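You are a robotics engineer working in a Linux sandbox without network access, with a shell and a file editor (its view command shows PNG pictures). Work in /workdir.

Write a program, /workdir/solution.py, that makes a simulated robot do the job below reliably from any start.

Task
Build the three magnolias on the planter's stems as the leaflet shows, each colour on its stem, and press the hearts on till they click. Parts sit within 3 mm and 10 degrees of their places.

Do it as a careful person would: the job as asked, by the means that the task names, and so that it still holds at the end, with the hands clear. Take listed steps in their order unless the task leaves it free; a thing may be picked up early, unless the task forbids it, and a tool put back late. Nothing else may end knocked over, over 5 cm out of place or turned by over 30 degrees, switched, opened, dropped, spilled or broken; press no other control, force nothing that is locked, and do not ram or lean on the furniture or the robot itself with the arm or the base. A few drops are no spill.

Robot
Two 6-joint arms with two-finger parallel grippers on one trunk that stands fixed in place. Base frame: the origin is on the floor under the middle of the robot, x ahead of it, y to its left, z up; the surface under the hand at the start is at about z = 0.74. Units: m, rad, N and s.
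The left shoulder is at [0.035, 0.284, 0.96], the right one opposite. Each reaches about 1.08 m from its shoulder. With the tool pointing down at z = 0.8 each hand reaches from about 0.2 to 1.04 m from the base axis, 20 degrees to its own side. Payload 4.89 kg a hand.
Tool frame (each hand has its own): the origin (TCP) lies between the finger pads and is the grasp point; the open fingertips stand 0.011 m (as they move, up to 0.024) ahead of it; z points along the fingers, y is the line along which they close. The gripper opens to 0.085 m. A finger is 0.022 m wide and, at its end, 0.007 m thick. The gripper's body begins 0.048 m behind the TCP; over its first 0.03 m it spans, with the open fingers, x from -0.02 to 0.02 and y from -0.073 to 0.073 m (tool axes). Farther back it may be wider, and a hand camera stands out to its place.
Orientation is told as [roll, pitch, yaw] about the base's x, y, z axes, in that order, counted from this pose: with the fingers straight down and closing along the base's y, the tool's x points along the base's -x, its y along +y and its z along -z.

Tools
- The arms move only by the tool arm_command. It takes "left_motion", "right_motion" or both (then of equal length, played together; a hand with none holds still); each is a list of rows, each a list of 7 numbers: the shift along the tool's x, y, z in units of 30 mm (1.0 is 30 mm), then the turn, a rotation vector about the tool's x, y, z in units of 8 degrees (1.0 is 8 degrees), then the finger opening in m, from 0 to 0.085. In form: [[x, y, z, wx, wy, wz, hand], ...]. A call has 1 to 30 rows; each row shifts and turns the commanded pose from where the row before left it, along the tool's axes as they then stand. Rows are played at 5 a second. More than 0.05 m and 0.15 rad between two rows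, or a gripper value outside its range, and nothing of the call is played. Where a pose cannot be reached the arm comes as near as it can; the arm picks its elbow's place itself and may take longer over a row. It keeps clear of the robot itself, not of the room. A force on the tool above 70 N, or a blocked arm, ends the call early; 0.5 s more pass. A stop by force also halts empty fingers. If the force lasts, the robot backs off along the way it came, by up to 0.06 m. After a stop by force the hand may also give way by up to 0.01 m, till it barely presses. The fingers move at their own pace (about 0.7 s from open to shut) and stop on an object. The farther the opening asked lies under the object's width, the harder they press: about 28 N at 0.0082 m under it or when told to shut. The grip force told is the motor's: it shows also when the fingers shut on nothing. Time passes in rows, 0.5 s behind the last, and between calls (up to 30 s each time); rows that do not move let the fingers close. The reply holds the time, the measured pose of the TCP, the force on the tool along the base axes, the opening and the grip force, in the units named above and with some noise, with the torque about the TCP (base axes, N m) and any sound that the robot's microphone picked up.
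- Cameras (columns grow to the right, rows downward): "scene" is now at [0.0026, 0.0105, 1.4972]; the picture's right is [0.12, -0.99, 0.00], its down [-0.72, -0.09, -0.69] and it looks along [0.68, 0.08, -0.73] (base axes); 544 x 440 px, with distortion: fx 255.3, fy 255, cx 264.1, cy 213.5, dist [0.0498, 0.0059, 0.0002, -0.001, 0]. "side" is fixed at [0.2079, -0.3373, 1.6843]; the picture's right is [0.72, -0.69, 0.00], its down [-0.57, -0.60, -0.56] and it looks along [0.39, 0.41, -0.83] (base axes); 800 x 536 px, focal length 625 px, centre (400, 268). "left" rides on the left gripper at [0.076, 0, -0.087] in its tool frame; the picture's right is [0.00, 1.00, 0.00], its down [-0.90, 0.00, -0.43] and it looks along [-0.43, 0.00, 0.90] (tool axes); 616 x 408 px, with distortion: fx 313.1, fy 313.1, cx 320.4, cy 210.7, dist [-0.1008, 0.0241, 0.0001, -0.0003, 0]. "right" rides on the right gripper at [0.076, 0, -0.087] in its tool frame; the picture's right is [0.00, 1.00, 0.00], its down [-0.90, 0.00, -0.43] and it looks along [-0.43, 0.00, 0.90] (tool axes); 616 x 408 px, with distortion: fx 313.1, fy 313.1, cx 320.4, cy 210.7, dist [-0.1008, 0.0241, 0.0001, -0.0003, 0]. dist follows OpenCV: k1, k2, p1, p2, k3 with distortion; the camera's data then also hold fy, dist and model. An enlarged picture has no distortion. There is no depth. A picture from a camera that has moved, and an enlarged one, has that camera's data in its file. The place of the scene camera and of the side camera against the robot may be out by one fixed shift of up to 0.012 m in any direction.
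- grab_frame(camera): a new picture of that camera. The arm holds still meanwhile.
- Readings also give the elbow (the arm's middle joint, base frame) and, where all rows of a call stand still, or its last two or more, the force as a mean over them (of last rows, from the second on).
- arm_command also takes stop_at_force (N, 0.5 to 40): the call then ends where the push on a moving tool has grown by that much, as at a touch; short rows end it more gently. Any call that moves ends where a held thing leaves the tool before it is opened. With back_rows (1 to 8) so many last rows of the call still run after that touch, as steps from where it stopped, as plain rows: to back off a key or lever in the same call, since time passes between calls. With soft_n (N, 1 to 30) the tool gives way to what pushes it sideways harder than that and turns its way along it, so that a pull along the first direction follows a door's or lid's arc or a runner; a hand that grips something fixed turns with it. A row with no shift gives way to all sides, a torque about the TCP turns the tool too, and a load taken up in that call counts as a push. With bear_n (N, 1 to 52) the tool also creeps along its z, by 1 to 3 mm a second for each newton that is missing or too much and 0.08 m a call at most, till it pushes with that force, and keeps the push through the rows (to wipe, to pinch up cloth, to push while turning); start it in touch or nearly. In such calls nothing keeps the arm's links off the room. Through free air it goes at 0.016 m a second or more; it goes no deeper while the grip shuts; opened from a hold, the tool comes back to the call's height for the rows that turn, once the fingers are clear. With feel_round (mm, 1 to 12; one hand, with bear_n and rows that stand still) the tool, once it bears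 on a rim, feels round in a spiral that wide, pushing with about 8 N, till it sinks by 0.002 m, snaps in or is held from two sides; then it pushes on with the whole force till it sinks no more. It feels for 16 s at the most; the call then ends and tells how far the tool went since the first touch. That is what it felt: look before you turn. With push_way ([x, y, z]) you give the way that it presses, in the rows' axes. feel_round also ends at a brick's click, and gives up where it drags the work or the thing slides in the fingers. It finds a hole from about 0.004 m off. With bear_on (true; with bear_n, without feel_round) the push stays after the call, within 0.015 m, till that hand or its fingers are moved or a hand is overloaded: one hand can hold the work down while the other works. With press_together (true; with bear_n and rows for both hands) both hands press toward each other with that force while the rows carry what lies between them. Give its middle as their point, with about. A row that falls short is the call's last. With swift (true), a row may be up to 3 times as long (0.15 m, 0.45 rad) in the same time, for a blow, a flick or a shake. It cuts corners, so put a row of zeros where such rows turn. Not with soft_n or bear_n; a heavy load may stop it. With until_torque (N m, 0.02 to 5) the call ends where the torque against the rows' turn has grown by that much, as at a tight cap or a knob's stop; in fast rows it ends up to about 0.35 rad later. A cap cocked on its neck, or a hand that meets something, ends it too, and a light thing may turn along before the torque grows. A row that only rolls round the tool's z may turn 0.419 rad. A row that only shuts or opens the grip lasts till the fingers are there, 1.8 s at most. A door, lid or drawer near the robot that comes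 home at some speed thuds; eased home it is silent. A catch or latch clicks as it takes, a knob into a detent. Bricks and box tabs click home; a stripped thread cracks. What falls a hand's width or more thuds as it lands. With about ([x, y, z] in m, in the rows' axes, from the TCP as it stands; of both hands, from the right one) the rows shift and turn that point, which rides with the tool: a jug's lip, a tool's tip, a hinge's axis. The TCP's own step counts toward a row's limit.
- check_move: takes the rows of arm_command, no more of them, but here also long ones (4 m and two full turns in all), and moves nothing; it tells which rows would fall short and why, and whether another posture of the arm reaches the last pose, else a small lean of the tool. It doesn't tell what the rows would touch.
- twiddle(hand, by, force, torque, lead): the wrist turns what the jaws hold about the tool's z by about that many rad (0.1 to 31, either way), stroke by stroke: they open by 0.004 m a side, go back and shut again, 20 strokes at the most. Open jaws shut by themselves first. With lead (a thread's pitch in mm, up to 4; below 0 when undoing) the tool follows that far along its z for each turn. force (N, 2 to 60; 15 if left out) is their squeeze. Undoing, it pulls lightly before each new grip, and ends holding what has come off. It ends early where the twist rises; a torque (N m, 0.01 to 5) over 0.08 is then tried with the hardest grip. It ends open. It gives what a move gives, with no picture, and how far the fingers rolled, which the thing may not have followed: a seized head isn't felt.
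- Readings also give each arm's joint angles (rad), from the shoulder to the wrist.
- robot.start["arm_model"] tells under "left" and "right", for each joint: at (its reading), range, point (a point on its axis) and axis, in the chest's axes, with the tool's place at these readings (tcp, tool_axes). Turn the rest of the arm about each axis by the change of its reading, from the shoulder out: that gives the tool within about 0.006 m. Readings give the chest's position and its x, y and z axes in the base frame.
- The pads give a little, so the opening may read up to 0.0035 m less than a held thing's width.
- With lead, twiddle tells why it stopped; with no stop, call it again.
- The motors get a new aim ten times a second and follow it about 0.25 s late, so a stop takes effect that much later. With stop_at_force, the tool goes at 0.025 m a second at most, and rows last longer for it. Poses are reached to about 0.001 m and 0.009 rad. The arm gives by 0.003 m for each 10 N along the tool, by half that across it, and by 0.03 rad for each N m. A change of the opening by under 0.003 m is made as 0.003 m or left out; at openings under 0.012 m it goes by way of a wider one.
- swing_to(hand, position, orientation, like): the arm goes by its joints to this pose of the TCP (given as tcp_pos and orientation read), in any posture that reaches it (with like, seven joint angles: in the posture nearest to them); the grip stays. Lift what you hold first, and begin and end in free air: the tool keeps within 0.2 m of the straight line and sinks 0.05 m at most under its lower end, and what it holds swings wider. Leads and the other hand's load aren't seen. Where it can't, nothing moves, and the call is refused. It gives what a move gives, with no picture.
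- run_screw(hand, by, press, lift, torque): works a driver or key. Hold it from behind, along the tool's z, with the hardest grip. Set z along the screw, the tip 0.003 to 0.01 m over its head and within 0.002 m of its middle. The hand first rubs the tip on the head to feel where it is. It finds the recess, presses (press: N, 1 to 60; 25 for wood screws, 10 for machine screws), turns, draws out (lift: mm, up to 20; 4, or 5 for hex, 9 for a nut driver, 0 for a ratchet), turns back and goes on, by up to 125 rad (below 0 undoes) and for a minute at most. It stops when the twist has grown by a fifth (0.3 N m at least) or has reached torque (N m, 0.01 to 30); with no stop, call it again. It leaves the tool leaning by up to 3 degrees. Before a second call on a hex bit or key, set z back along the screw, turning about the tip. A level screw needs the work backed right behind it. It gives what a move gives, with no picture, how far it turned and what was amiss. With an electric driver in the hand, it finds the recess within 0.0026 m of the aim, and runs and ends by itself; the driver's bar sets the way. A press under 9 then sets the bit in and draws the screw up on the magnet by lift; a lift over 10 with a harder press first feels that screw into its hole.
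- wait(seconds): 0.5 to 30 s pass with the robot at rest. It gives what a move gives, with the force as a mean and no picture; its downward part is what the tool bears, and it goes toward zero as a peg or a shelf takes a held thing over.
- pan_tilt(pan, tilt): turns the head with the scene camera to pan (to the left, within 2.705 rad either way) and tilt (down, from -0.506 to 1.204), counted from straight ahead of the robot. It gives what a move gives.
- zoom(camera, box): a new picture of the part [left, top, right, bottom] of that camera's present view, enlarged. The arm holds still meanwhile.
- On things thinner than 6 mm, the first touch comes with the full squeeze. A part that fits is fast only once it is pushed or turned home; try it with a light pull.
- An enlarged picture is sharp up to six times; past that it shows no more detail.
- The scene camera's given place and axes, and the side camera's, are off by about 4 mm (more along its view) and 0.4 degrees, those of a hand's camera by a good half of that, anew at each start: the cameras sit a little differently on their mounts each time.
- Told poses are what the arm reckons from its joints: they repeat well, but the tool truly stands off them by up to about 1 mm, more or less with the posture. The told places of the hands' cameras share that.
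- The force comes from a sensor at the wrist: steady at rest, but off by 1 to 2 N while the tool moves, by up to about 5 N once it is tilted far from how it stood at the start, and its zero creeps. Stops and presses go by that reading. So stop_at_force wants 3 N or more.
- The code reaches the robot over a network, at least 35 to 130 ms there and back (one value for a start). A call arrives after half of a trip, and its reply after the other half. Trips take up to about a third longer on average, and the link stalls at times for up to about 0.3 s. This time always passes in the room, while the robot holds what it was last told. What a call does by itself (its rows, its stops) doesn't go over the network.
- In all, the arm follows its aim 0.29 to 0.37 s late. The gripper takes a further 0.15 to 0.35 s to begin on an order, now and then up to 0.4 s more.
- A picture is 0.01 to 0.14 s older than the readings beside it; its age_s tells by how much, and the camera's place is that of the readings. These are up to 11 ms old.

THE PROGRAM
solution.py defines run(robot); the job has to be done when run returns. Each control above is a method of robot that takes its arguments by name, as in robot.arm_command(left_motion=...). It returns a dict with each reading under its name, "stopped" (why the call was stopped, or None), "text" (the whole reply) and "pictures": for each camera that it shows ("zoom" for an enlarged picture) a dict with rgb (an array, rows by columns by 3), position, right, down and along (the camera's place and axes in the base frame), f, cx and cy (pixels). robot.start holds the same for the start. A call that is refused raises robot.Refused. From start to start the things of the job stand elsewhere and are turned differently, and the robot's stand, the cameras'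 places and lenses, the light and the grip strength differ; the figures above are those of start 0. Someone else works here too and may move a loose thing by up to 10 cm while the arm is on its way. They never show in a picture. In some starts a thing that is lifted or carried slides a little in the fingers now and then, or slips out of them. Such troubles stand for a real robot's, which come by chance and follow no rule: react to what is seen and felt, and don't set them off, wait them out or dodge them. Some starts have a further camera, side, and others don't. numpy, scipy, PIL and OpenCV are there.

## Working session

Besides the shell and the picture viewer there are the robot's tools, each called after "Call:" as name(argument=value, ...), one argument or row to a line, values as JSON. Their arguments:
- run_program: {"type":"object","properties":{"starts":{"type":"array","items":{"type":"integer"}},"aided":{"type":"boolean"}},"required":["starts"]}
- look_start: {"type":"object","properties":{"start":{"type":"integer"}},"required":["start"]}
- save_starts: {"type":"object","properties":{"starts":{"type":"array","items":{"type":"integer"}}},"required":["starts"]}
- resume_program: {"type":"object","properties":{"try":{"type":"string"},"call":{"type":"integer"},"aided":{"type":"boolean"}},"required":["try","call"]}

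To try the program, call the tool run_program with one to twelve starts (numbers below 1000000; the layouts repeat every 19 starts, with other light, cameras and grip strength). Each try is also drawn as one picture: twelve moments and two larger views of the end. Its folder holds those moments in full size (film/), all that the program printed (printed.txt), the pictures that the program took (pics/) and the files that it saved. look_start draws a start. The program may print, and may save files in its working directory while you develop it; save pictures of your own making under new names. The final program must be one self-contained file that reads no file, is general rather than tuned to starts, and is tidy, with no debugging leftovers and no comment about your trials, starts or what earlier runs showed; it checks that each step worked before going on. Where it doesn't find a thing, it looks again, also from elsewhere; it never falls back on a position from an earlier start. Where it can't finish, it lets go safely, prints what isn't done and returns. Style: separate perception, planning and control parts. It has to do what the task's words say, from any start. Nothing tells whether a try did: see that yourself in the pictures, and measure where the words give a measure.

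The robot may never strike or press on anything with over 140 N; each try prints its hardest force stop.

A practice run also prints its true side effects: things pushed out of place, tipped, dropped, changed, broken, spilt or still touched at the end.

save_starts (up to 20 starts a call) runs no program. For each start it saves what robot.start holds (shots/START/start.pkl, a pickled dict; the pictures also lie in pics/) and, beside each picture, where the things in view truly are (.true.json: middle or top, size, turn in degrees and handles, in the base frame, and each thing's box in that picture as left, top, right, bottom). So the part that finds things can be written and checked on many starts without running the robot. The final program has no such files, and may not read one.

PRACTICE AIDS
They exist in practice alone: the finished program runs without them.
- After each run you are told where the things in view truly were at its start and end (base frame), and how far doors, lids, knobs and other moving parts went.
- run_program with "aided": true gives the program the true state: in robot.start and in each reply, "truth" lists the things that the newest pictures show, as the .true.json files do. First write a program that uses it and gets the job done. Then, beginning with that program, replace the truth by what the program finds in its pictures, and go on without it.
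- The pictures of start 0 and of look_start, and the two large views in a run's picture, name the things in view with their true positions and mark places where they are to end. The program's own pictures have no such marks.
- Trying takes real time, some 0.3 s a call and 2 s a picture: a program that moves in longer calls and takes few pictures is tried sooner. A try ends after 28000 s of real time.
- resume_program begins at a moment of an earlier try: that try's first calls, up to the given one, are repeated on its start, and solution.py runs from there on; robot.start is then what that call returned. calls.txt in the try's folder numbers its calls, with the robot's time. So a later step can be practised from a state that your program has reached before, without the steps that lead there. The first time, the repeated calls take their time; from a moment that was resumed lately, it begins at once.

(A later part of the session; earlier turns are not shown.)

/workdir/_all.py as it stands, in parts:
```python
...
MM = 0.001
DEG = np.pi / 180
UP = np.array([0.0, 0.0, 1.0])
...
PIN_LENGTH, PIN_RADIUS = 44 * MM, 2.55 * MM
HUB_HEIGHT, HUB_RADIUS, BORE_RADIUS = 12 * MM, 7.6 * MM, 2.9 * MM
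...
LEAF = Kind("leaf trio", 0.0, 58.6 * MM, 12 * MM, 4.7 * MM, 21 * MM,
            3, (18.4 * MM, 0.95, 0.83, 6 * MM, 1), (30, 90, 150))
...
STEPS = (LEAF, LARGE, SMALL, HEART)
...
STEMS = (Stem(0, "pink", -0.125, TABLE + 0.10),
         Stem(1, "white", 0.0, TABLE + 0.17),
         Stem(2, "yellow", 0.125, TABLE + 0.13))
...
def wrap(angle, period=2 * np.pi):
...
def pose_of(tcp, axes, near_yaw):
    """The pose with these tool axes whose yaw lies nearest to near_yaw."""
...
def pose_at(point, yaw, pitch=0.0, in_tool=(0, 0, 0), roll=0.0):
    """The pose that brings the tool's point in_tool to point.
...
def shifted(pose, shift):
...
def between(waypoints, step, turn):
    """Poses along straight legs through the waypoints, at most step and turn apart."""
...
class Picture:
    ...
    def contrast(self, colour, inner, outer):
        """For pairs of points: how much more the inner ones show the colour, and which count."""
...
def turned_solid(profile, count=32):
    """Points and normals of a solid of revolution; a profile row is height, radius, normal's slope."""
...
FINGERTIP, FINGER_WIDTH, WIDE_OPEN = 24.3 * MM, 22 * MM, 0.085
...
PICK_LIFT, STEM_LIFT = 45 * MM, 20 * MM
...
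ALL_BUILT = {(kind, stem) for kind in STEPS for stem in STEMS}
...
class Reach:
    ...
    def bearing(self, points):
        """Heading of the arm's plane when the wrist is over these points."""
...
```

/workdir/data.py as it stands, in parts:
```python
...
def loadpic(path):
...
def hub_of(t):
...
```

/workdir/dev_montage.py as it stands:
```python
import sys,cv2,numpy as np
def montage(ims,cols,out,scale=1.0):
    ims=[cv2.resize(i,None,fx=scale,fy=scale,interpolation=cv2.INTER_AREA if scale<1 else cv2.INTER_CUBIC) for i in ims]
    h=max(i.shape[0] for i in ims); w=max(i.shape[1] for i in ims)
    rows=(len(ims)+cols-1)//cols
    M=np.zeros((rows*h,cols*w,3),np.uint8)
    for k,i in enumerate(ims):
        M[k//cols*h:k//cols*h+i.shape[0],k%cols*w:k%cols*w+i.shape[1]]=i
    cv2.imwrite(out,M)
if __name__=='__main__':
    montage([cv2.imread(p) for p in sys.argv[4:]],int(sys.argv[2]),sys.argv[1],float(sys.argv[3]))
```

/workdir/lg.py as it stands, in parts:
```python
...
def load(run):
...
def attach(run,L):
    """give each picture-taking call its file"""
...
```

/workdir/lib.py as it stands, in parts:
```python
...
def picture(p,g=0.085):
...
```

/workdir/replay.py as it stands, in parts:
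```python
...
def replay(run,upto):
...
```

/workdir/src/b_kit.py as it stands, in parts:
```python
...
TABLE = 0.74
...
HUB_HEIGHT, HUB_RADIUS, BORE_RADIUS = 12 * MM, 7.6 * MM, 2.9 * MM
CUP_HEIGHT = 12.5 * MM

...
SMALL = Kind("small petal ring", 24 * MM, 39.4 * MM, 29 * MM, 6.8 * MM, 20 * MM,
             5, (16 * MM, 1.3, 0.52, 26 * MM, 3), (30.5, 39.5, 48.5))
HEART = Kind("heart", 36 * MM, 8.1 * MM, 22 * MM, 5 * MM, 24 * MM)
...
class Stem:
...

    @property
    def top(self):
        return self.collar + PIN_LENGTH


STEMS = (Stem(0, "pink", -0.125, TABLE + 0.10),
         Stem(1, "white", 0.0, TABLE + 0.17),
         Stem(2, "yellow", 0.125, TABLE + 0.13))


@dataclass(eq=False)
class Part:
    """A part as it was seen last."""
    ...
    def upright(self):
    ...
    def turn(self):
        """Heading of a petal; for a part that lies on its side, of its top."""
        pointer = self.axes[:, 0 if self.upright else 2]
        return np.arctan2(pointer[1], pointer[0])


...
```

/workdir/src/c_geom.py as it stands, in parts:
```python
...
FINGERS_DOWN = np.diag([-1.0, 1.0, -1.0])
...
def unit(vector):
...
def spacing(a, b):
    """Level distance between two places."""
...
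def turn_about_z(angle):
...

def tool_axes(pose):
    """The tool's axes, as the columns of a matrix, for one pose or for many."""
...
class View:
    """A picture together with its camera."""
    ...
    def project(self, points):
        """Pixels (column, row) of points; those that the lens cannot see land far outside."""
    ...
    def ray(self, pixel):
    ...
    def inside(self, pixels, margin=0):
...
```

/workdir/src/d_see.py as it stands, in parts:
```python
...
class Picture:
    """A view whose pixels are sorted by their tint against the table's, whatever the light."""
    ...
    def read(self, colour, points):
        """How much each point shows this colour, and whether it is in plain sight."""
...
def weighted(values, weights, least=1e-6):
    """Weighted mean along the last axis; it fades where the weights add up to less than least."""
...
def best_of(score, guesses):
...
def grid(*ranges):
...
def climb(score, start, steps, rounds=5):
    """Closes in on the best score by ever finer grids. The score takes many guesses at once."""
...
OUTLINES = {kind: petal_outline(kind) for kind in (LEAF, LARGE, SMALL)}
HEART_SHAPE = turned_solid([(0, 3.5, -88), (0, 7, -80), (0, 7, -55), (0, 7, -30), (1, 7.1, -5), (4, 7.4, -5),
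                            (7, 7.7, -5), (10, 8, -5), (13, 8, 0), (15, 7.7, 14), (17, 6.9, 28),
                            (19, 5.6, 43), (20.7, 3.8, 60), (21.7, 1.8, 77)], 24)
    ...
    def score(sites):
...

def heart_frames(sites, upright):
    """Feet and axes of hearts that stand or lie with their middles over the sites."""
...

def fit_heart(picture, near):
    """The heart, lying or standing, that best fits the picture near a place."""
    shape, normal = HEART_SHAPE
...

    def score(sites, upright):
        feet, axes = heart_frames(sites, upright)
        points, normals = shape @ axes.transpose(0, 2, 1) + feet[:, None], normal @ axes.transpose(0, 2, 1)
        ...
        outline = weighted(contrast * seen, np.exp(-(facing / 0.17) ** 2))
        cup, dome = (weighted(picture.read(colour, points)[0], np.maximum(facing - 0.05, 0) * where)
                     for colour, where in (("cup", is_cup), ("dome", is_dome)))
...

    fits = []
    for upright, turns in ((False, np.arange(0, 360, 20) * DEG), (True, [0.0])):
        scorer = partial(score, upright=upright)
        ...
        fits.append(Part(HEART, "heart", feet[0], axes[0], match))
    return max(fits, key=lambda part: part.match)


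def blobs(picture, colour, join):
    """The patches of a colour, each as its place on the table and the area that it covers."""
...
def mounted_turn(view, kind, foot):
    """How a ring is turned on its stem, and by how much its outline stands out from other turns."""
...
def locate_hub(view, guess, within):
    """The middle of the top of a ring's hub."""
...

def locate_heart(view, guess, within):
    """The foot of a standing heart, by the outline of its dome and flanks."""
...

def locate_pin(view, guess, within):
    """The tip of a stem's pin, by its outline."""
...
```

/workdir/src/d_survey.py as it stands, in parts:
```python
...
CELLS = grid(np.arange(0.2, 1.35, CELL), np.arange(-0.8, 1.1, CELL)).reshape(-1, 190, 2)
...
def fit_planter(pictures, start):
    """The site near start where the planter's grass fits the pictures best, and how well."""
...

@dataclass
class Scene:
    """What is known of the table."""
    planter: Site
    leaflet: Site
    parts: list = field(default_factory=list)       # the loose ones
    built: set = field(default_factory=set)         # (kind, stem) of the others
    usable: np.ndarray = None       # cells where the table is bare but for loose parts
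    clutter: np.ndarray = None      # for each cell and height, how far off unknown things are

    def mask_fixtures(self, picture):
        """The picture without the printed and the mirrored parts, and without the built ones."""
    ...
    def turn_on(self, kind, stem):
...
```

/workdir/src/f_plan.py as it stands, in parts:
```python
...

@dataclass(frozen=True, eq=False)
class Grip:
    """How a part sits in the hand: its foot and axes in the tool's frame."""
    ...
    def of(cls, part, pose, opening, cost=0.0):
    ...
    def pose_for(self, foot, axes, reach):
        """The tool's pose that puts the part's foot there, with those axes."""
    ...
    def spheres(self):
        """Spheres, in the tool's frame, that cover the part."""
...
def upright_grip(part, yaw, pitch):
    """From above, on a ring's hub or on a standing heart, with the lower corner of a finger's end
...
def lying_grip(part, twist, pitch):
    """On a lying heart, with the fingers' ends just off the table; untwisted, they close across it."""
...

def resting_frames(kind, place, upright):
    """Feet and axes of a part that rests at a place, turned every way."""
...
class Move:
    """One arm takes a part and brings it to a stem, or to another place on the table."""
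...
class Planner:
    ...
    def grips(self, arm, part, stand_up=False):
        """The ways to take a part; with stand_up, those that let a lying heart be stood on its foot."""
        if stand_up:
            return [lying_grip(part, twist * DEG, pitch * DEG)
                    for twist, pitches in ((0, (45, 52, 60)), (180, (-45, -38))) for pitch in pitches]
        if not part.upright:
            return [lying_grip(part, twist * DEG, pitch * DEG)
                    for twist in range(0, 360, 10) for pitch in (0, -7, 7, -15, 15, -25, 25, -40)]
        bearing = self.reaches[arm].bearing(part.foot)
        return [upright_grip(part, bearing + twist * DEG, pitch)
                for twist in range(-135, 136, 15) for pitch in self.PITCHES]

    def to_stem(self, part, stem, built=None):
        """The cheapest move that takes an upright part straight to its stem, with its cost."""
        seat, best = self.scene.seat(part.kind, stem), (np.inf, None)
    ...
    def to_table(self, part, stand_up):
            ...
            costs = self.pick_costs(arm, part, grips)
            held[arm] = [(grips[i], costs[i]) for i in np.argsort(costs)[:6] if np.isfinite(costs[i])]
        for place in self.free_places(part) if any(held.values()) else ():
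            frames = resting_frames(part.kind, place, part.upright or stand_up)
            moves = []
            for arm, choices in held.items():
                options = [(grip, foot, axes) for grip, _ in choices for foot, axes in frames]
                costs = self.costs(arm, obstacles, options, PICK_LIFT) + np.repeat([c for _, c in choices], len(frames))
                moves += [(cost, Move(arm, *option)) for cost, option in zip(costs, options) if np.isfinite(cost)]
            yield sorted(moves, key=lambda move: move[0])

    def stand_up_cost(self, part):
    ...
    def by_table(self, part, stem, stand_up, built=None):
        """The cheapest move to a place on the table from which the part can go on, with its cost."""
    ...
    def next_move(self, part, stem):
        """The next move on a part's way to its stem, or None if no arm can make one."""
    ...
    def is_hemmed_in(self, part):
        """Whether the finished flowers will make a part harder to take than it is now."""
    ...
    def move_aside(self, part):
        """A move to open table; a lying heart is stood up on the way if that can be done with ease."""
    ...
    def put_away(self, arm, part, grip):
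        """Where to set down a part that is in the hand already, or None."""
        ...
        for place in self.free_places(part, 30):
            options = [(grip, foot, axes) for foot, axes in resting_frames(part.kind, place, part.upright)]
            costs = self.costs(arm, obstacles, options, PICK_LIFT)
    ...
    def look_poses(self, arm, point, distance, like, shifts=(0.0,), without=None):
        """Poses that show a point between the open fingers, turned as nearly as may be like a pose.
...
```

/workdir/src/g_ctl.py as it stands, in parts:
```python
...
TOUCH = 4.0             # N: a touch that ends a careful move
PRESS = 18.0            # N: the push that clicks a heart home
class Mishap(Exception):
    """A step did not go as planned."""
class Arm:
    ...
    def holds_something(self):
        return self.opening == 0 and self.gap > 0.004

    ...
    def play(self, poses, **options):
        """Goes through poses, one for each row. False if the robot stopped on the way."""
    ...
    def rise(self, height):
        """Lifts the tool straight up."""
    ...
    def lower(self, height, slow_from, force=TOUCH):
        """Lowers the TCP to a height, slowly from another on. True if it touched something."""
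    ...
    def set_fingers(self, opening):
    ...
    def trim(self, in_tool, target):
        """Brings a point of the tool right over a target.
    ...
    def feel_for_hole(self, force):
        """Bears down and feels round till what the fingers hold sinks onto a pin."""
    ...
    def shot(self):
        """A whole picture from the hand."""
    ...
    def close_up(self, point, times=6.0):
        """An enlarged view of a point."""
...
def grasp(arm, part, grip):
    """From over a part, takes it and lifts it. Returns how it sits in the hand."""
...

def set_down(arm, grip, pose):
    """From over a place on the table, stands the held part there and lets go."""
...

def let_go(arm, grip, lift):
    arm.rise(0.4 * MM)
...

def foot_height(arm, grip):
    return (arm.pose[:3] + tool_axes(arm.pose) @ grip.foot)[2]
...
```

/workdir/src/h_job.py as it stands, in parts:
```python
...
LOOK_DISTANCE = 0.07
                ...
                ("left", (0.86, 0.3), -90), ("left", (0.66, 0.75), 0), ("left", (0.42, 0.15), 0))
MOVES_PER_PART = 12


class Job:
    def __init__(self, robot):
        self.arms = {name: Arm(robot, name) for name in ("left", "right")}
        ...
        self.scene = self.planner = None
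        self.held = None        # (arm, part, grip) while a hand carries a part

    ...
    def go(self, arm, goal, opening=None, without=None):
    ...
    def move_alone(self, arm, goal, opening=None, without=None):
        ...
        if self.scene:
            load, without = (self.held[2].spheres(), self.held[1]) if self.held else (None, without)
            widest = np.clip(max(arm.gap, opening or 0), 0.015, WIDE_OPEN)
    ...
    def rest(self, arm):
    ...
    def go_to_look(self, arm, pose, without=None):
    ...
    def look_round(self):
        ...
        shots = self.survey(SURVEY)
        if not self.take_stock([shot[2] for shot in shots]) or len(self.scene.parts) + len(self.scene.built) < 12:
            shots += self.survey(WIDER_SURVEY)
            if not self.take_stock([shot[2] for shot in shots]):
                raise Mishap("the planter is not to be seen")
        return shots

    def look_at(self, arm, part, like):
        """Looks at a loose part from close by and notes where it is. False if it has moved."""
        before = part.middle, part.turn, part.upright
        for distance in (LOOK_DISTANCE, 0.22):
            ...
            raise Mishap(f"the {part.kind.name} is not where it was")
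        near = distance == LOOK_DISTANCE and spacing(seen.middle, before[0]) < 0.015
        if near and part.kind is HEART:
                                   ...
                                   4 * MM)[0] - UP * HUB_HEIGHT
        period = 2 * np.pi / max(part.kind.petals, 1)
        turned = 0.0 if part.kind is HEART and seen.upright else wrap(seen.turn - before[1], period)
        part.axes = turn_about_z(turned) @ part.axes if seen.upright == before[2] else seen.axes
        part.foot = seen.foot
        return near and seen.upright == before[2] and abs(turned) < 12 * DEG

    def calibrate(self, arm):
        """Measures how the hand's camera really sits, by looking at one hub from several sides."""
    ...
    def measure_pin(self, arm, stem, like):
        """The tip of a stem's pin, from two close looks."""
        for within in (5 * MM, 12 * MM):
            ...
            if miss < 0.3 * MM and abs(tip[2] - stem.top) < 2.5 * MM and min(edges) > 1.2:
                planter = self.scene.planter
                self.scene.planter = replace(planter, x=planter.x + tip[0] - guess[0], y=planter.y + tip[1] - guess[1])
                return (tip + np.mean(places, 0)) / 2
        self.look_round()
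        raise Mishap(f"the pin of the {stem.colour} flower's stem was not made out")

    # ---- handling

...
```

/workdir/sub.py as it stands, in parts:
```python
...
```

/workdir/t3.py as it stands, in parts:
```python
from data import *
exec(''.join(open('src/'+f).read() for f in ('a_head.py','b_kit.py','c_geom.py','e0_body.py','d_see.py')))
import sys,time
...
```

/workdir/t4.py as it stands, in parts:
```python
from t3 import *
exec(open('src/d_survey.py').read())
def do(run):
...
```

```bash
cd /workdir && cat > /tmp/e.py <<'EOF'
from sub import *
# ---- kit
sub('b_kit.py','''    @property
    def middle(self):''','''    @property
    def upside_down(self):
        return self.axes[2, 2] < -0.7

    @property
    def lying(self):
        return not (self.upright or self.upside_down)

    @property
    def middle(self):''')
sub('b_kit.py','pointer = self.axes[:, 0 if self.upright else 2]','pointer = self.axes[:, 2 if self.lying else 0]')
# ---- geometry
sub('c_geom.py','def tool_axes(pose):','''def swing(start, end):
    """The least rotation that turns one direction into another."""
    return Rotation.align_vectors([end], [start])[0].as_matrix()


def tool_axes(pose):''')
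# ---- perception
cut('d_see.py','def heart_frames','def fit_heart','''def resting(kind, places, axes):
    """The feet of parts with these axes that rest on the table, their middles over the places."""
    upward = abs(axes[:, 2, 2])
    heights = TABLE + upward * kind.height / 2 + (1 - upward) * kind.radius
    return np.c_[places[:, :2], heights] - axes[:, :, 2] * kind.height / 2


def heart_frames(sites, tilt):
    """Feet and axes of hearts that rest at the sites, their tops tilted by this much from upright."""
    axes = turn_about_z(sites[:, 2]) @ Rotation.from_rotvec([0, tilt, 0]).as_matrix()
    return resting(HEART, sites, axes), axes


''')
sub('d_see.py','"""The heart, lying or standing, that','"""The heart, lying or standing on either end, that')
sub('d_see.py','''    def score(sites, upright):
        feet, axes = heart_frames(sites, upright)''','''    def score(sites, tilt):
        feet, axes = heart_frames(sites, tilt)''')
cut('d_see.py','        cup, dome = (weighted(','    fits = []','''        colours = picture.read("cup", points)[0] * is_cup + picture.read("dome", points)[0] * is_dome
        return (outline + weighted(colours, np.maximum(facing - 0.05, 0) * (is_cup | is_dome))) / 2

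''')
cut('d_see.py','    for upright, turns in ((False','    return max(fits','''    for tilt, turns in ((90 * DEG, np.arange(0, 360, 20) * DEG), (0.0, [0.0]), (180 * DEG, [0.0])):
        scorer = partial(score, tilt=tilt)
        shifts = np.arange(-2, 3, 2) * MM
        start, _ = best_of(scorer, grid(near[0] + shifts, near[1] + shifts, turns))
        site, match = climb(scorer, start, (MM, MM, 7 * DEG * np.sin(tilt)), 4)
        feet, axes = heart_frames(site[None], tilt)
        fits.append(Part(HEART, "heart", feet[0], axes[0], match))
''')
cut('d_see.py','def locate_heart','def locate_pin','')
sub('d_see.py','def blobs(picture','''def shows_heart(picture, foot):
    """Whether the dome of a heart that stands there is to be seen."""
    points, normals = HEART_SHAPE
    facing = (normals @ unit(picture.view.position - foot) > 0.4) & (points[:, 2] > CUP_HEIGHT)
    return picture.read("dome", foot + points[facing][None])[0].mean() > 0.6


def blobs(picture''')
EOF
python /tmp/e.py; python - <<'EOF'
import scipy; print(scipy.__version__)
EOF
cat > t14.py <<'EOF'
"""dev: heart detection on all whole pictures and close-ups of look_at"""
from lib import *
from lg import load,attach
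from t12 import posts
import glob
res={};fails=[]
for run in sorted(sum((glob.glob('/workdir/runs/'+a) for a in sys.argv[1:]),[])):
    print(run[-7:],[bool(shows_heart(Picture(V,[]),foot+UP*(0.036-kind.seat))) for n,kind,stem,foot,t,V in posts(run) if kind in(HEART,SMALL)])
    run,L=load(run);P=attach(run,L);errs={}
    for e in L:
        if e['kind']=='arm_command': last=e; arm='left' if 'left_motion' in e['kw'] else 'right'
        if e.get('name')=='camera_error' and e['data']['misfit']<4e-4: errs[arm]=errs.get(arm,0)+e['data']['error']
        if e.get('name')=='carry_out': co=e['data']
        if 'file' in e and (('look_at' in e['stack'] and 'carry_out' in e['stack'] and co['kind']=='heart') or 'survey' in e['stack']):
            R=Rotation.from_euler('xyz',last['reply'][arm+'_orientation']).as_matrix()@FINGERS_DOWN
            p=loadpic(e['file']);p['position']=p['position']+R@errs.get(arm,np.zeros(3))
            pic=Picture(View(p),[]) if e['kind']=='zoom' else picture(p)
            for t in e['reply']['truth']:
                c=np.array(t['centre'])
                if 'heart' not in t['name'] or c[2]>0.76 or not pic.view.inside(pic.view.project(c),25) or pic.read('table',c[None,None])[1].min()<1 or pic.view.ray(pic.view.project(c))[2]>-0.6: continue
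                f=fit_heart(pic,c+(0.002,-0.001,0));st=round(t['tilt']/90)
                got=0 if f.upright else 2 if f.upside_down else 1
                key=('survey' if 'survey' in e['stack'] else e['kind'],st)
                res.setdefault(key,[]).append((f.match,spacing(f.middle,c)*1e3,got==st))
                if got!=st or f.match<0.72: fails.append((run[-7:],e['n'],key,got,round(f.match,2)))
for k,v in sorted(res.items()):
    v=np.array(v);print(k,len(v),'match',np.percentile(v[:,0],[0,10,50]).round(2),'err',np.percentile(v[:,1],[50,90,100]).round(1),'ok',v[:,2].mean().round(2))
print(fails)
EOF
python t14.py '012*'
```

```text
1.16.1
start38 [False, False, False, True, True]
start39 [False, False, False, True, True, True]
start40 [False, False, False, True, True, True]
start41 [False, False, False, True, True, True]
start42 [False, False, False, True, True, True]
start43 [False, False, False, True, True, True]
('grab_frame', 0) 23 match [0.73 0.74 0.78] err [1.2 2.6 2.8] ok 1.0
('grab_frame', 1) 56 match [0.79 0.84 0.88] err [1.4 2.1 2.8] ok 1.0
('grab_frame', 2) 9 match [0.74 0.75 0.79] err [1.2 2.3 6. ] ok 0.89
('survey', 1) 66 match [0.65 0.88 0.89] err [2.8 6.1 8.8] ok 0.98
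('survey', 2) 21 match [0.79 0.81 0.88] err [1.8 5.1 5.2] ok 1.0
('zoom', 0) 17 match [0.72 0.73 0.73] err [1.5 2.4 2.8] ok 1.0
('zoom', 1) 28 match [0.79 0.8  0.81] err [1.2 2.  3. ] ok 1.0
[('start38', 475, ('grab_frame', 2), 1, 0.81), ('start40', 3, ('survey', 1), 2, 0.65), ('start40', 303, ('zoom', 0), 0, 0.72), ('start41', 3, ('survey', 1), 1, 0.7), ('start43', 3, ('survey', 1), 1, 0.68)]
```

```bash
cd /workdir && cat > t15.py <<'EOF'
"""dev: bias of close-up fits, tool frame"""
from lib import *
from lg import load,attach
import glob
np.set_printoptions(precision=2,suppress=True)
res={};ims=[]
for run in sorted(sum((glob.glob('/workdir/runs/'+a) for a in sys.argv[1:]),[])):
    run,L=load(run);P=attach(run,L);errs={}
    for e in L:
        if e['kind']=='arm_command': last=e; arm='left' if 'left_motion' in e['kw'] else 'right'
        if e.get('name')=='camera_error' and e['data']['misfit']<4e-4: errs[arm]=errs.get(arm,0)+e['data']['error']
        if e.get('name')=='carry_out': co=e['data']
        if e['kind']=='zoom' and 'look_at' in e['stack'] and 'carry_out' in e['stack']:
            R=Rotation.from_euler('xyz',last['reply'][arm+'_orientation']).as_matrix()@FINGERS_DOWN
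            V=View(loadpic(e['file']),R@errs.get(arm,np.zeros(3)))
            t=min((t for t in e['reply']['truth'] if t['name'].endswith(co['kind'])),key=lambda t:spacing(t['centre'],co['foot']));c=hub_of(t)
            if co['kind']=='heart':
                pic=Picture(V,[]);f=fit_heart(pic,c);p=f.middle;key='heart%d'%round(t['tilt']/90)
                if sum(k==key for k,_ in ims)<3:
                    im=V.rgb[...,::-1].copy();im2=im.copy();im2[pic.masks['heart']]//=2
                    pts,nm=HEART_SHAPE;pts=pts@f.axes.T+f.foot;nm=nm@f.axes.T
                    for q in V.project(pts[abs(nm@unit(c-V.position))<0.2]): cv2.circle(im,tuple(q.astype(int)),1,(0,0,255),-1);cv2.circle(im2,tuple(q.astype(int)),1,(0,0,255),-1)
                    u,v=V.project(f.middle).astype(int);ims.append((key,cv2.resize(np.hstack([i[v-100:v+100,u-75:u+75] for i in(im,im2)]),None,fx=2,fy=2)))
            else: p=locate_hub(V,np.r_[c[:2],0.752],4*MM)[0];key=co['kind']
            res.setdefault(key,[]).append(((p-c)*(1,1,0))@R*1e3)
for k,v in res.items(): print(k,len(v),np.mean(v,0)[:2],np.std(v,0)[:2])
montage([i for _,i in sorted(ims,key=lambda x:x[0])],3,'v/a.png',1)
EOF
python t15.py '012*'
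```

```text
leaf trio 19 [-0.38  0.34] [0.86 0.75]
large petal ring 20 [-0.2   0.47] [0.83 0.5 ]
small petal ring 20 [-0.49  0.09] [1.22 1.25]
heart1 28 [0.57 0.34] [1.05 0.83]
heart0 17 [-0.4   0.59] [1.16 1.02]
```

View /workdir/v/a.png

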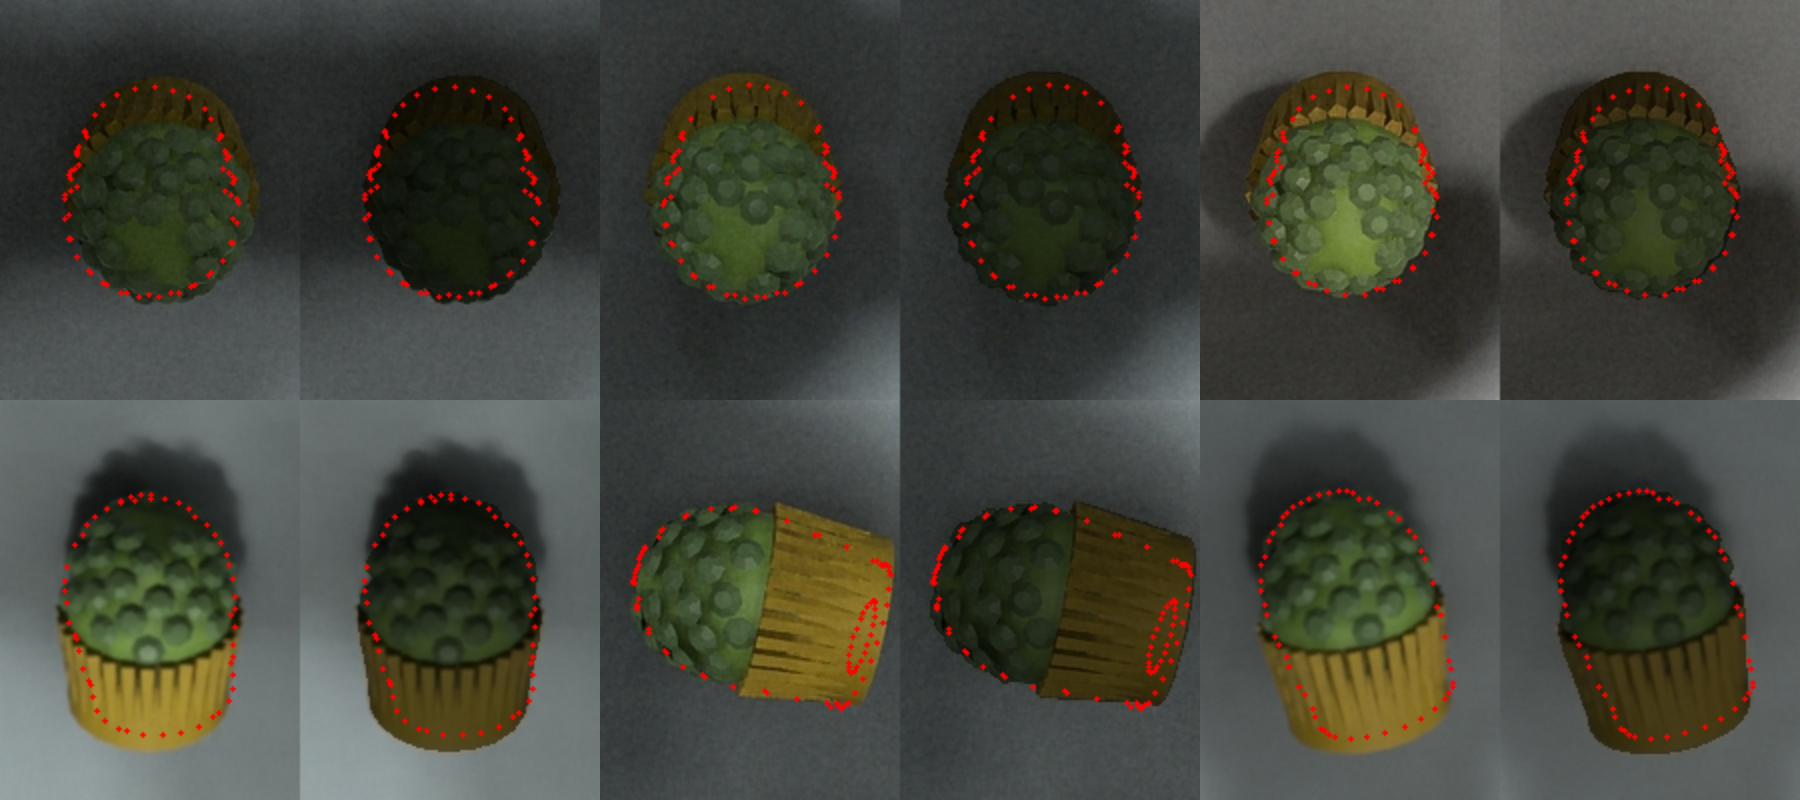

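```bash
cd /workdir && cat > t16.py <<'EOF'
from lib import *
import _all
from lg import load,attach
import glob
np.set_printoptions(precision=2,suppress=True)
D=[]
for run in sorted(glob.glob('/workdir/runs/012*')):
    run,L=load(run);P=attach(run,L);errs={}
    for e in L:
        if e['kind']=='arm_command': last=e; arm='left' if 'left_motion' in e['kw'] else 'right'
        if e.get('name')=='camera_error' and e['data']['misfit']<4e-4: errs[arm]=errs.get(arm,0)+e['data']['error']
        if e.get('name')=='carry_out': co=e['data']
        if e['kind']=='zoom' and 'look_at' in e['stack'] and 'carry_out' in e['stack'] and co['kind']=='heart':
            R=Rotation.from_euler('xyz',last['reply'][arm+'_orientation']).as_matrix()@FINGERS_DOWN
            V=View(loadpic(e['file']),R@errs.get(arm,np.zeros(3)))
            t=min((t for t in e['reply']['truth'] if t['name'].endswith(co['kind'])),key=lambda t:spacing(t['centre'],co['foot']))
            D.append((Picture(V,[]),np.array(t['centre'])))
D=D[::3]
def prof(p):
    rf,rr,rd,top,z0,e=p
    rows=[(z0,rf/2,-88),(z0,rf,-80),(z0,rf,-55),(z0,rf,-30)]+[(z,rf+(rr-rf)*z/11,-5) for z in(1,4,7,10)]
    for a in (0,14,28,43,60,77):
        A=np.radians(a);b=top-e
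        d=np.hypot(rd*np.cos(A),b*np.sin(A));rows.append((e+b*b*np.sin(A)/d,rd*rd*np.cos(A)/d,a))
    return rows
def ev(p):
    _all.HEART_SHAPE=turned_solid(prof(p),24);tot=[]
    for pic,c in D:
        a=0.35*MM;f=fit_heart(pic,c);pts,nm=_all.HEART_SHAPE;pts=pts@f.axes.T+f.foot;nm=nm@f.axes.T
        w=np.exp(-(np.sum(nm*unit(pic.view.position-pts),-1)/0.12)**2)
        tot.append((weighted(pic.contrast('heart',(pts-a*nm)[None],(pts+a*nm)[None])[0][0],w),f.match))
    return np.mean(tot,0)
p=np.array([7.8,9,8.6,22.2,0,13.]);best=ev(p)[0]
for step in (0.4,0.2):
  for k in range(6):
    for s in (1,-1):
        while True:
            q=p.copy();q[k]+=s*step;v=ev(q)[0]
            if v<=best: break
            p,best=q,v
  print(p,ev(p))
print(np.array(prof(p)).round(1).tolist())
EOF
time python t16.py
```

```text
[ 8.2  9.   8.6 22.6  0.  11.8] [0.77 0.97]
[ 8.2  9.2  8.8 22.6 -0.2 11.6] [0.79 0.96]
[[-0.2, 4.1, -88.0], [-0.2, 8.2, -80.0], [-0.2, 8.2, -55.0], [-0.2, 8.2, -30.0], [1.0, 8.3, -5.0], [4.0, 8.6, -5.0], [7.0, 8.8, -5.0], [10.0, 9.1, -5.0], [11.6, 8.8, 0.0], [14.9, 8.4, 14.0], [17.7, 7.3, 28.0], [19.9, 5.7, 43.0], [21.6, 3.7, 60.0], [22.4, 1.6, 77.0]]
real	1m28.765s
user	1m28.324s
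sys	0m0.564s
```

```bash
cd /workdir && cat > /tmp/e.py <<'EOF'
from sub import *
cut('d_see.py','HEART_SHAPE = ','PIN_TIP','''HEART_SHAPE = turned_solid([(0, 4, -88), (0, 8.1, -80), (0, 8.1, -55), (0, 8.1, -30), (1, 8.2, -5), (4, 8.5, -5),
                            (7, 8.7, -5), (10, 9, -5), (12, 8.7, 0), (15, 8.3, 14), (17.7, 7.2, 28),
                            (19.9, 5.6, 43), (21.6, 3.6, 60), (22.4, 1.6, 77)], 24)
''')
sub('b_kit.py','CUP_HEIGHT = 12.5 * MM','CUP_HEIGHT = 11.5 * MM')
EOF
python /tmp/e.py; python t15.py '012*'; python t14.py '012*' '011*' | tail -9
```

```text
leaf trio 19 [-0.38  0.34] [0.86 0.75]
large petal ring 20 [-0.2   0.47] [0.83 0.5 ]
small petal ring 20 [-0.49  0.09] [1.22 1.25]
heart1 28 [0.31 0.26] [0.87 0.78]
heart0 17 [-0.17  0.44] [0.9  0.54]
('grab_frame', 0) 97 match [0.91 0.93 0.94] err [1.1 1.9 2.5] ok 1.0
('grab_frame', 1) 138 match [0.74 0.91 0.94] err [1.2 2.1 2.9] ok 1.0
('grab_frame', 2) 9 match [0.87 0.87 0.92] err [1.  1.4 1.7] ok 1.0
('survey', 0) 30 match [0.86 0.87 0.91] err [1.  1.2 1.4] ok 1.0
('survey', 1) 358 match [0.52 0.83 0.87] err [2.1 3.9 9. ] ok 1.0
('survey', 2) 21 match [0.79 0.82 0.87] err [2.1 5.1 5.2] ok 1.0
('zoom', 0) 17 match [0.95 0.95 0.95] err [0.9 1.8 2.1] ok 1.0
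('zoom', 1) 42 match [0.89 0.96 0.98] err [1.1 1.7 2.2] ok 1.0
[('start33', 14, ('survey', 1), 1, 0.52), ('start41', 3, ('survey', 1), 1, 0.66), ('start43', 3, ('survey', 1), 1, 0.62)]
```

```bash
cd /workdir && cp -r src src_v1 && cat > /tmp/e.py <<'EOF'
from sub import *
# ---- planner
cut('f_plan.py','def resting_frames','@dataclass(frozen=True, eq=False)\nclass Move','''def tipping_grip(part, yaw, pitch):
    """Aslant on a heart that stands on its head, so that it can be laid on its side."""
    depth = (HEART.height / 2 - 1.1 * MM - FINGER_WIDTH / 2 * np.sin(abs(pitch))) / np.cos(pitch)
    return Grip.of(part, pose_at(part.middle, yaw, pitch, (0, 0, FINGERTIP - depth)), HEART.opening)


def resting_frames(part, grip, place, upright):
    """Feet and axes that a part in this grip can be given at a place, standing or lying, turned every way."""
    axis, fingers = part.axes[:, 2], part.axes @ grip.axes[2]
    wanted = UP if upright else unit((-fingers if part.upside_down else axis) * (1, 1, 0))
    axes = turn_about_z(np.arange(12) * 30 * DEG) @ swing(axis, wanted) @ part.axes
    return list(zip(resting(part.kind, np.tile(place, (12, 1)), axes), axes))


''')
cut('f_plan.py','        if stand_up:\n','    def to_stem','''        if stand_up:
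            return [lying_grip(part, twist * DEG, pitch * DEG) for twist, pitches in ((0, (45, 52, 60)), (180, (-45, -38)))
                    for pitch in pitches if part.lying]
        if part.lying:
            return [lying_grip(part, twist * DEG, pitch * DEG)
                    for twist in range(0, 360, 10) for pitch in (0, -7, 7, -15, 15, -25, 25, -40)]
        yaws = self.reaches[arm].bearing(part.foot) + np.arange(-135, 136, 15) * DEG
        if part.upside_down:
            return [tipping_grip(part, yaw, pitch * DEG) for yaw in yaws for pitch in (-45, -38, 45, 52)]
        return [upright_grip(part, yaw, pitch) for yaw in yaws for pitch in self.PITCHES]

''')
cut('f_plan.py','            frames = resting_frames(part.kind, place, part.upright or','            yield sorted','''            moves = []
            for arm, choices in held.items():
                options = [(grip, *frame) for grip in choices
                           for frame in resting_frames(part, grip, place, part.upright or stand_up)]
                costs = self.costs(arm, obstacles, options, PICK_LIFT) + [choices[grip] for grip, _, _ in options]
                moves += [(cost, Move(arm, *option)) for cost, option in zip(costs, options) if np.isfinite(cost)]
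''')
sub('f_plan.py','held[arm] = [(grips[i], costs[i]) for i in np.argsort(costs)[:6] if np.isfinite(costs[i])]','held[arm] = {grips[i]: costs[i] for i in np.argsort(costs)[:6] if np.isfinite(costs[i])}')
sub('f_plan.py','''        if not part.upright:
            cost, move = self.by_table(part, STEMS[1], True''','''        if part.lying:
            cost, move = self.by_table(part, STEMS[1], True''')
sub('f_plan.py','options = [(grip, foot, axes) for foot, axes in resting_frames(part.kind, place, part.upright)]','options = [(grip, *frame) for frame in resting_frames(part, grip, place, part.upright)]')
# ---- control
sub('g_ctl.py','self.gap > 0.004','self.gap > 0.009')
cut('g_ctl.py','def foot_height',None,'''def foot_height(pose, grip):
    return (pose[:3] + tool_axes(pose) @ grip.foot)[2]


def lower_part(arm, grip, height, slow_from, force):
    """Lowers the held part's foot to a height. Returns the height that it got to."""
    above = arm.aim[2] - foot_height(arm.aim, grip)
    arm.lower(height + above, slow_from + above, force)
    if not arm.holds_something:
        raise Mishap(f"the {grip.kind.name} has left the fingers")
    return foot_height(arm.pose, grip)


def thread(arm, grip, stem):
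    """From just over a pin, gets the held ring onto it."""
    for force in (TOUCH, 2 * TOUCH):
        if lower_part(arm, grip, stem.top - 6 * MM, stem.top + 5 * MM, force) < stem.top - 3 * MM:
            return
    arm.feel_for_hole(2 * TOUCH)
    if foot_height(arm.pose, grip) > stem.top - 2 * MM:
        raise Mishap(f"the {grip.kind.name} did not find its pin")


def slide_home(arm, grip, stem):
    """Slides the held ring down its pin till it rests on its seat."""
    seat = stem.collar + grip.kind.seat
    for force in TOUCH * np.array([1, 1.5, 2, 2.5, 2.5]):
        over_seat = lower_part(arm, grip, seat - 5 * MM, seat + 3 * MM, force) - seat
        if over_seat < 3 * MM:
            break
    if abs(over_seat) > 3 * MM:
        raise Mishap(f"the {grip.kind.name} did not come to rest on its seat")


def press_home(arm, grip, stem):
    """From just over a pin, presses the held heart onto it till it clicks."""
    seat = stem.collar + HEART.seat
    for force in (PRESS, 1.5 * PRESS):
        height = lower_part(arm, grip, seat - force * 0.3 * MM - MM, stem.top + 5 * MM, force)
        if height > stem.top - 2 * MM and not arm.heard_click:
            arm.rise(2 * MM)
            arm.feel_for_hole(PRESS)
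        if arm.heard_click:
            return
    raise Mishap("the heart did not click")
''')
# ---- job
sub('h_job.py','''class Job:
''','''@dataclass
class Load:
    """A part in a hand, or about to be taken."""
    arm: Arm
    part: Part
    grip: Grip


class Job:
''')
sub('h_job.py','self.held = None        # (arm, part, grip) while a hand carries a part','self.load = None')
sub('h_job.py','load, without = (self.held[2].spheres(), self.held[1]) if self.held else (None, without)','load, without = (self.load.grip.spheres(), self.load.part) if self.load else (None, without)')
sub('h_job.py','before = part.middle, part.turn, part.upright','before = copy(part)')
sub('h_job.py','spacing(seen.middle, before[0]) < 0.015','spacing(seen.middle, before.middle) < 0.015')
cut('h_job.py','        period = 2 * np.pi / max(part.kind.petals, 1)','    def calibrate','''        period = 2 * np.pi / max(part.kind.petals, 1)
        turned = wrap(seen.turn - before.turn, period) if seen.lying or part.kind.petals else 0.0
        same_stance = abs(seen.axes[2, 2] - before.axes[2, 2]) < 0.5
        part.foot, part.axes = seen.foot, turn_about_z(turned) @ part.axes if same_stance else seen.axes
        return near and same_stance and abs(turned) < 12 * DEG

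''')
cut('h_job.py','    # ---- handling',None,'''    def inspect(self, arm, kind, stem):
        """Looks at a stem. Returns how far the part on it is turned from its place; None if it is not on."""
        foot = self.scene.seat(kind, stem)
        poses = self.planner.look_poses(arm.name, np.r_[foot[:2], stem.top], LOOK_DISTANCE, arm.aim, without=stem)
        if poses is not None:
            self.go_to_look(arm, poses[0])
        if kind is HEART:
            return 0.0 if shows_heart(arm.shot(), foot) else None
        view = arm.close_up(foot + UP * HUB_HEIGHT, 1.8)
        turn, distinct = mounted_turn(view, kind, foot)
        if distinct < 0.8 and spacing(locate_hub(view, foot + UP * HUB_HEIGHT, 7 * MM)[0], foot) > 2.5 * MM:
            return None
        return wrap(turn - self.scene.turn_on(kind, stem), 2 * np.pi / kind.petals)

    # ---- handling

    def carry_out(self, part, move):
        """Makes a move, unless a last look shows that it has to be planned again."""
        arm, grip, stem = self.arms[move.arm], move.grip, move.stem
        if stem:
            self.measure_pin(arm, stem, grip.pose_for(move.foot, move.axes, arm.reach))
        if not self.look_at(arm, part, grip.pose_for(part.foot, part.axes, arm.reach)):
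            return
        self.go(arm, shifted(grip.pose_for(part.foot, part.axes, arm.reach), UP * PICK_LIFT), grip.opening, part)
        self.load = Load(arm, part, grip)
        self.load.grip = grasp(arm, part, grip)
        if stem:
            self.mount(move)
        else:
            self.put_down(move)

    def carry_to(self, foot, axes):
        arm, grip = self.load.arm, self.load.grip
        if arm.holds_something:
            self.go(arm, grip.pose_for(foot, axes, arm.reach))
        if not arm.holds_something:
            raise Mishap(f"the {grip.kind.name} has left the fingers")

    def put_down(self, move):
        arm, part, grip = self.load.arm, self.load.part, self.load.grip
        self.carry_to(move.foot + UP * PICK_LIFT, move.axes)
        set_down(arm, grip, move.foot[2])
        part.foot, part.axes, self.load = move.foot, move.axes, None

    def mount(self, move):
        """Brings the held part to its seat on a stem, lets go, and sees that it sits as it should."""
        arm, part, grip, stem = self.load.arm, self.load.part, self.load.grip, move.stem
        tip = np.r_[self.scene.seat(part.kind, stem)[:2], stem.top]
        try:
            self.carry_to(tip + UP * STEM_LIFT, move.axes)
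            lower_part(arm, grip, stem.top + 4 * MM, stem.top + 4 * MM, TOUCH)
            arm.trim(grip.foot, tip)
            if part.kind is not HEART:
                thread(arm, grip, stem)
            seat_and_let_go(arm, grip, stem)
            seated = True
        except Mishap:
            if arm.holds_something or spacing(arm.pose, tip) > 0.04:
                raise
            let_go(arm, grip, max(stem.top + 0.07 - arm.aim[2], 0.01))
            seated = False
        self.load = None
        self.scene.parts.remove(part)
        self.settle(arm, move, seated)

    def settle(self, arm, move, seated):
        """Looks at a part on its stem, and takes it again while it is loose or turned wrongly."""
        kind, stem = move.grip.kind, move.stem
        self.scene.built.add((kind, stem))
        for _ in range(5):
            error = self.inspect(arm, kind, stem)
            if error is None:
                self.scene.built.remove((kind, stem))
                raise Mishap(f"the {kind.name} is not on its stem")
            if seated and abs(error) < TURN_TOLERANCE:
                return
            stroke = np.clip(error, -20 * DEG, 20 * DEG)
            foot = self.scene.seat(kind, stem) + UP * (6 * MM if kind is HEART else 0)
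            pose = move.grip.pose_for(foot, turn_about_z(stroke / 2) @ move.axes, arm.reach)
            self.go(arm, shifted(pose, UP * (stem.top - foot[2] + STEM_LIFT)), move.grip.opening, stem)
            seated = reseat(arm, move.grip, stem, foot, -stroke)

    def recover(self, mishap):
        """After a mishap: sets down what a hand still holds, and looks for whatever is not accounted for."""
        print(f"Trying again: {mishap}.")
        for _ in range(4):
            if self.load:
                self.unload()
        if self.load:
            raise Mishap(f"there is nowhere to put the {self.load.part.kind.name}")
        self.mishaps += 1
        if self.mishaps % 3 == 0 or self.scene.count < self.counted:
            self.look_round()

    def unload(self):
        arm, part, grip = self.load.arm, self.load.part, self.load.grip
        if not arm.holds_something and arm.opening == 0:
            self.scene.parts.remove(part)
            arm.set_fingers(grip.opening)
        on_pins = [stem.top + 0.06 - arm.aim[2] for stem in STEMS if spacing(arm.aim, self.scene.seat(LEAF, stem)) < 0.03]
        arm.rise(max([0.02, *on_pins]))
        if arm.opening > 0:
            self.load = None
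        elif move := self.planner.put_away(arm.name, part, grip):
            try:
                self.put_down(move)
            except Mishap:
                self.scene.usable &= np.linalg.norm(CELLS - move.foot[:2], axis=2) > 0.06

    def part_for(self, kind, stem):
        """The loose part that is to go on a stem next; the table is searched if none is known."""
        for searched in (False, True):
            parts = [part for part in self.scene.parts
                     if part.kind is kind and (kind in (LEAF, HEART) or part.colour == stem.colour)]
            if parts:
                return min(parts, key=lambda part: (-round(part.axes[2, 2]), spacing(part.foot, self.scene.seat(kind, stem))))
            if not searched:
                self.look_round()
        return None

    def build(self, kind, stem):
        """Gets one part onto its stem. False if that cannot be done."""
        self.mishaps = 0
        for _ in range(MOVES_PER_PART):
            try:
                part = self.part_for(kind, stem)
                move = part and self.planner.next_move(part, stem)
                if move is None:
                    return False
                self.carry_out(part, move)
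            except Mishap as mishap:
                self.recover(mishap)
            if (kind, stem) in self.scene.built:
                return True
        return False

    def clear_round_planter(self):
        """Moves aside the parts that the flowers would be in the way of later."""
        for _ in range(8):
            part = next((p for p in self.scene.parts if p.kind is not LEAF and self.planner.is_hemmed_in(p)), None)
            move = part and self.planner.move_aside(part)
            if move is None:
                return
            try:
                self.carry_out(part, move)
            except Mishap as mishap:
                self.recover(mishap)

    def do(self):
        shots = self.look_round()
        for arm in self.arms.values():
            self.calibrate(arm)
        for arm, tool, picture in shots:
            picture.view.position += tool @ arm.camera_error
        self.scene.planter = fit_planter([shot[2] for shot in shots], astuple(self.scene.planter))[0]
        self.clear_round_planter()
        stems = STEMS
        for kind in STEPS:
            stems = [stem for stem in stems if self.build(kind, stem)]

    def finish(self):
        """Lets go, takes the hands away and tells what is not done."""
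        if self.load:
            self.load.arm.lower(TABLE + 0.02, TABLE + 0.04)
            let_go(self.load.arm, self.load.grip, PICK_LIFT)
            self.load = None
        for arm in self.arms.values():
            try:
                self.rest(arm)
            except Mishap as mishap:
                print(f"The {arm.name} arm stays where it is: {mishap}.")
        built = self.scene.built if self.scene else ()
        missing = [f"{kind.name} of the {stem.colour} flower" for kind in STEPS for stem in STEMS
                   if (kind, stem) not in built]
        print("Not done: " + ", ".join(missing) + "." if missing else "All three magnolias are built.")


def run(robot):
    job = Job(robot)
    try:
        job.do()
    except (Mishap, robot.Refused) as trouble:
        print(f"Giving up: {trouble}.")
    job.finish()
''')
sub('h_job.py','''        self.load = None

    # ---- getting''','''        self.load = None
        self.counted = 0        # how many parts the last survey accounted for
        self.mishaps = 0

    # ---- getting''')
sub('h_job.py','MOVES_PER_PART = 12','MOVES_PER_PART = 14\nTURN_TOLERANCE = 4 * DEG')
sub('h_job.py','len(self.scene.parts) + len(self.scene.built) < 12','self.scene.count < len(ALL_BUILT)')
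sub('h_job.py','''                raise Mishap("the planter is not to be seen")
''','''                raise Mishap("the planter is not to be seen")
        self.counted = self.scene.count
''')
sub('h_job.py','''"""The tip of a stem's pin, from two close looks."""''','''"""Finds the tip of a stem's pin from two close looks, and corrects the planter's site by it."""''')
cut('h_job.py','                planter = self.scene.planter\n','        self.look_round()','''                planter, shift = self.scene.planter, (tip + np.mean(places, 0)) / 2 - guess
                self.scene.planter = replace(planter, x=planter.x + shift[0], y=planter.y + shift[1])
                return
''')
sub('d_survey.py','''    def mask_fixtures''','''    @property
    def count(self):
        return len(self.parts) + len(self.built)

    def mask_fixtures''')
cut('g_ctl.py','def set_down','def let_go','''def set_down(arm, grip, height):
    """From over a place on the table, lowers the held part's foot to its height there and lets go."""
    if lower_part(arm, grip, height - 3 * MM, height + 5 * MM, TOUCH - 1) > height + 8 * MM:
        raise Mishap(f"something is in the way of the {grip.kind.name}")
    let_go(arm, grip, PICK_LIFT)


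''')
open('/workdir/src/g_ctl.py','a').write('''

def seat_and_let_go(arm, grip, stem):
    (press_home if grip.kind is HEART else slide_home)(arm, grip, stem)
    let_go(arm, grip, PIN_LENGTH - grip.kind.seat + STEM_LIFT + 0.01)


def reseat(arm, grip, stem, foot, turn):
    """From over a stem, takes the part on it again, turns it and seats it. True if that worked."""
    height = foot[2] + arm.aim[2] - foot_height(arm.aim, grip)
    arm.lower(height + 15 * MM, height + 15 * MM)
    arm.trim(grip.foot, foot)
    arm.lower(height, height + 3 * MM)
    arm.set_fingers(0)
    try:
        if grip.kind is not HEART:
            arm.rise(3 * MM)
            axes = turn_about_z(turn) @ tool_axes(arm.aim)
            end = pose_of(arm.aim[:3] + (tool_axes(arm.aim) - axes) @ grip.foot, axes, arm.aim[5])
            arm.play(between([arm.aim, end], 1, 2 * DEG))
        seat_and_let_go(arm, grip, stem)
    except Mishap:
        let_go(arm, grip, PIN_LENGTH + STEM_LIFT)
        return False
    return True
''')
EOF
python /tmp/e.py; python t6.py 20 23 28 31 2>&1 | tail; cat > t17.py <<'EOF'
from replay import *
job=replay('012_start38',16)
P=job.planner
h=[p for p in job.scene.parts if p.kind is HEART][0]
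for xy in ((0.499,0.165),(0.6,0.45),(0.8,-0.25),(0.62,0.1)):
    f,a=heart_frames(np.array([[*xy,0.]]),np.pi);h.foot,h.axes=f[0],a[0]
    for k in range(4):
        t=time.time();m=P.next_move(h,STEMS[2])
        if m is None: print('none');break
        r=job.arms[m.arm].reach
        print(m.arm,m.grip.pose_for(h.foot,h.axes,r).round(3),m.grip.pose_for(m.foot,m.axes,r).round(3),m.axes[:,2].round(2),round(time.time()-t,1))
        h.foot,h.axes=m.foot,m.axes
        if m.stem: break
EOF
python t17.py
```

```text
20 | L L L | L L L | L R>t,L L | L>t/38,L L>t/40,R>t/52,L L>t/38,L tmax 0.8
23 | L L L | L L L | L L/10 L | R>t/15,L>t/38,L R>t,L>t/52,L L>t,L>t/38,R tmax 0.8
28 evac hea:L>t/38(2,25) evac hea:L>t/15(10,25) | L R>t,L L | L L L | L R>t,L L | L>t/38,L R>t/38,L L tmax 0.7
31 evac sma:L>t evac hea:L>t/15 | L L L | L L L | L R>t,L R | R>t/52,L R>t/38,L R>t/38,R tmax 0.9
replay: end 16
left [ 0.508  0.15   0.765  0.785  0.456 -1.044] [ 0.513  0.152  0.766 -0.573 -0.333 -1.044] [ 0.5  -0.86  0.  ] 0.6
left [ 0.527  0.128  0.765  0.785  0.456 -1.044] [ 0.503  0.14   0.765  0.002 -0.663  0.003] [ 0. -0.  1.] 0.9
right [0.52  0.14  0.769 0.    0.    0.699] [ 0.737  0.026  0.935  0.    -0.     0.417] [0. 0. 1.] 0.3
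left [ 0.595  0.467  0.765 -0.865 -0.273  1.877] [ 0.547 -0.047  0.766 -0.143 -0.648 -0.218] [ 0.98 -0.22 -0.  ] 0.3
right [ 0.572 -0.053  0.766  0.17   0.767 -0.218] [ 0.508  0.127  0.763  0.579 -0.53   0.83 ] [-0. -0.  1.] 0.8
right [ 0.52   0.14   0.769  0.    -0.     0.781] [ 0.737  0.026  0.935  0.    -0.     0.417] [0. 0. 1.] 0.3
right [ 0.81  -0.265  0.765  0.763  0.491 -0.999] [ 0.558 -0.044  0.766 -0.303 -0.59  -0.475] [ 0.89 -0.46 -0.  ] 0.6
left [ 0.581 -0.056  0.766  0.359  0.698 -0.475] [ 0.544 -0.042  0.763 -0.359 -0.698 -0.475] [ 0. -0.  1.] 0.9
left [ 0.56  -0.05   0.769  0.     0.    -0.505] [ 0.737  0.026  0.935  0.    -0.    -0.355] [0. 0. 1.] 0.3
left [ 0.606  0.105  0.766 -0.239 -0.748 -0.31 ] [ 0.574 -0.055  0.763  0.239  0.748 -0.31 ] [-0.95  0.3   0.  ] 0.6
left [ 0.548 -0.046  0.766 -0.239 -0.748 -0.31 ] [ 0.524  0.122  0.763  0.767  0.167 -1.357] [-0.  0.  1.] 0.9
right [ 0.52   0.14   0.769 -0.    -0.     0.597] [ 0.737  0.026  0.935  0.    -0.     0.417] [0. 0. 1.] 0.3
```

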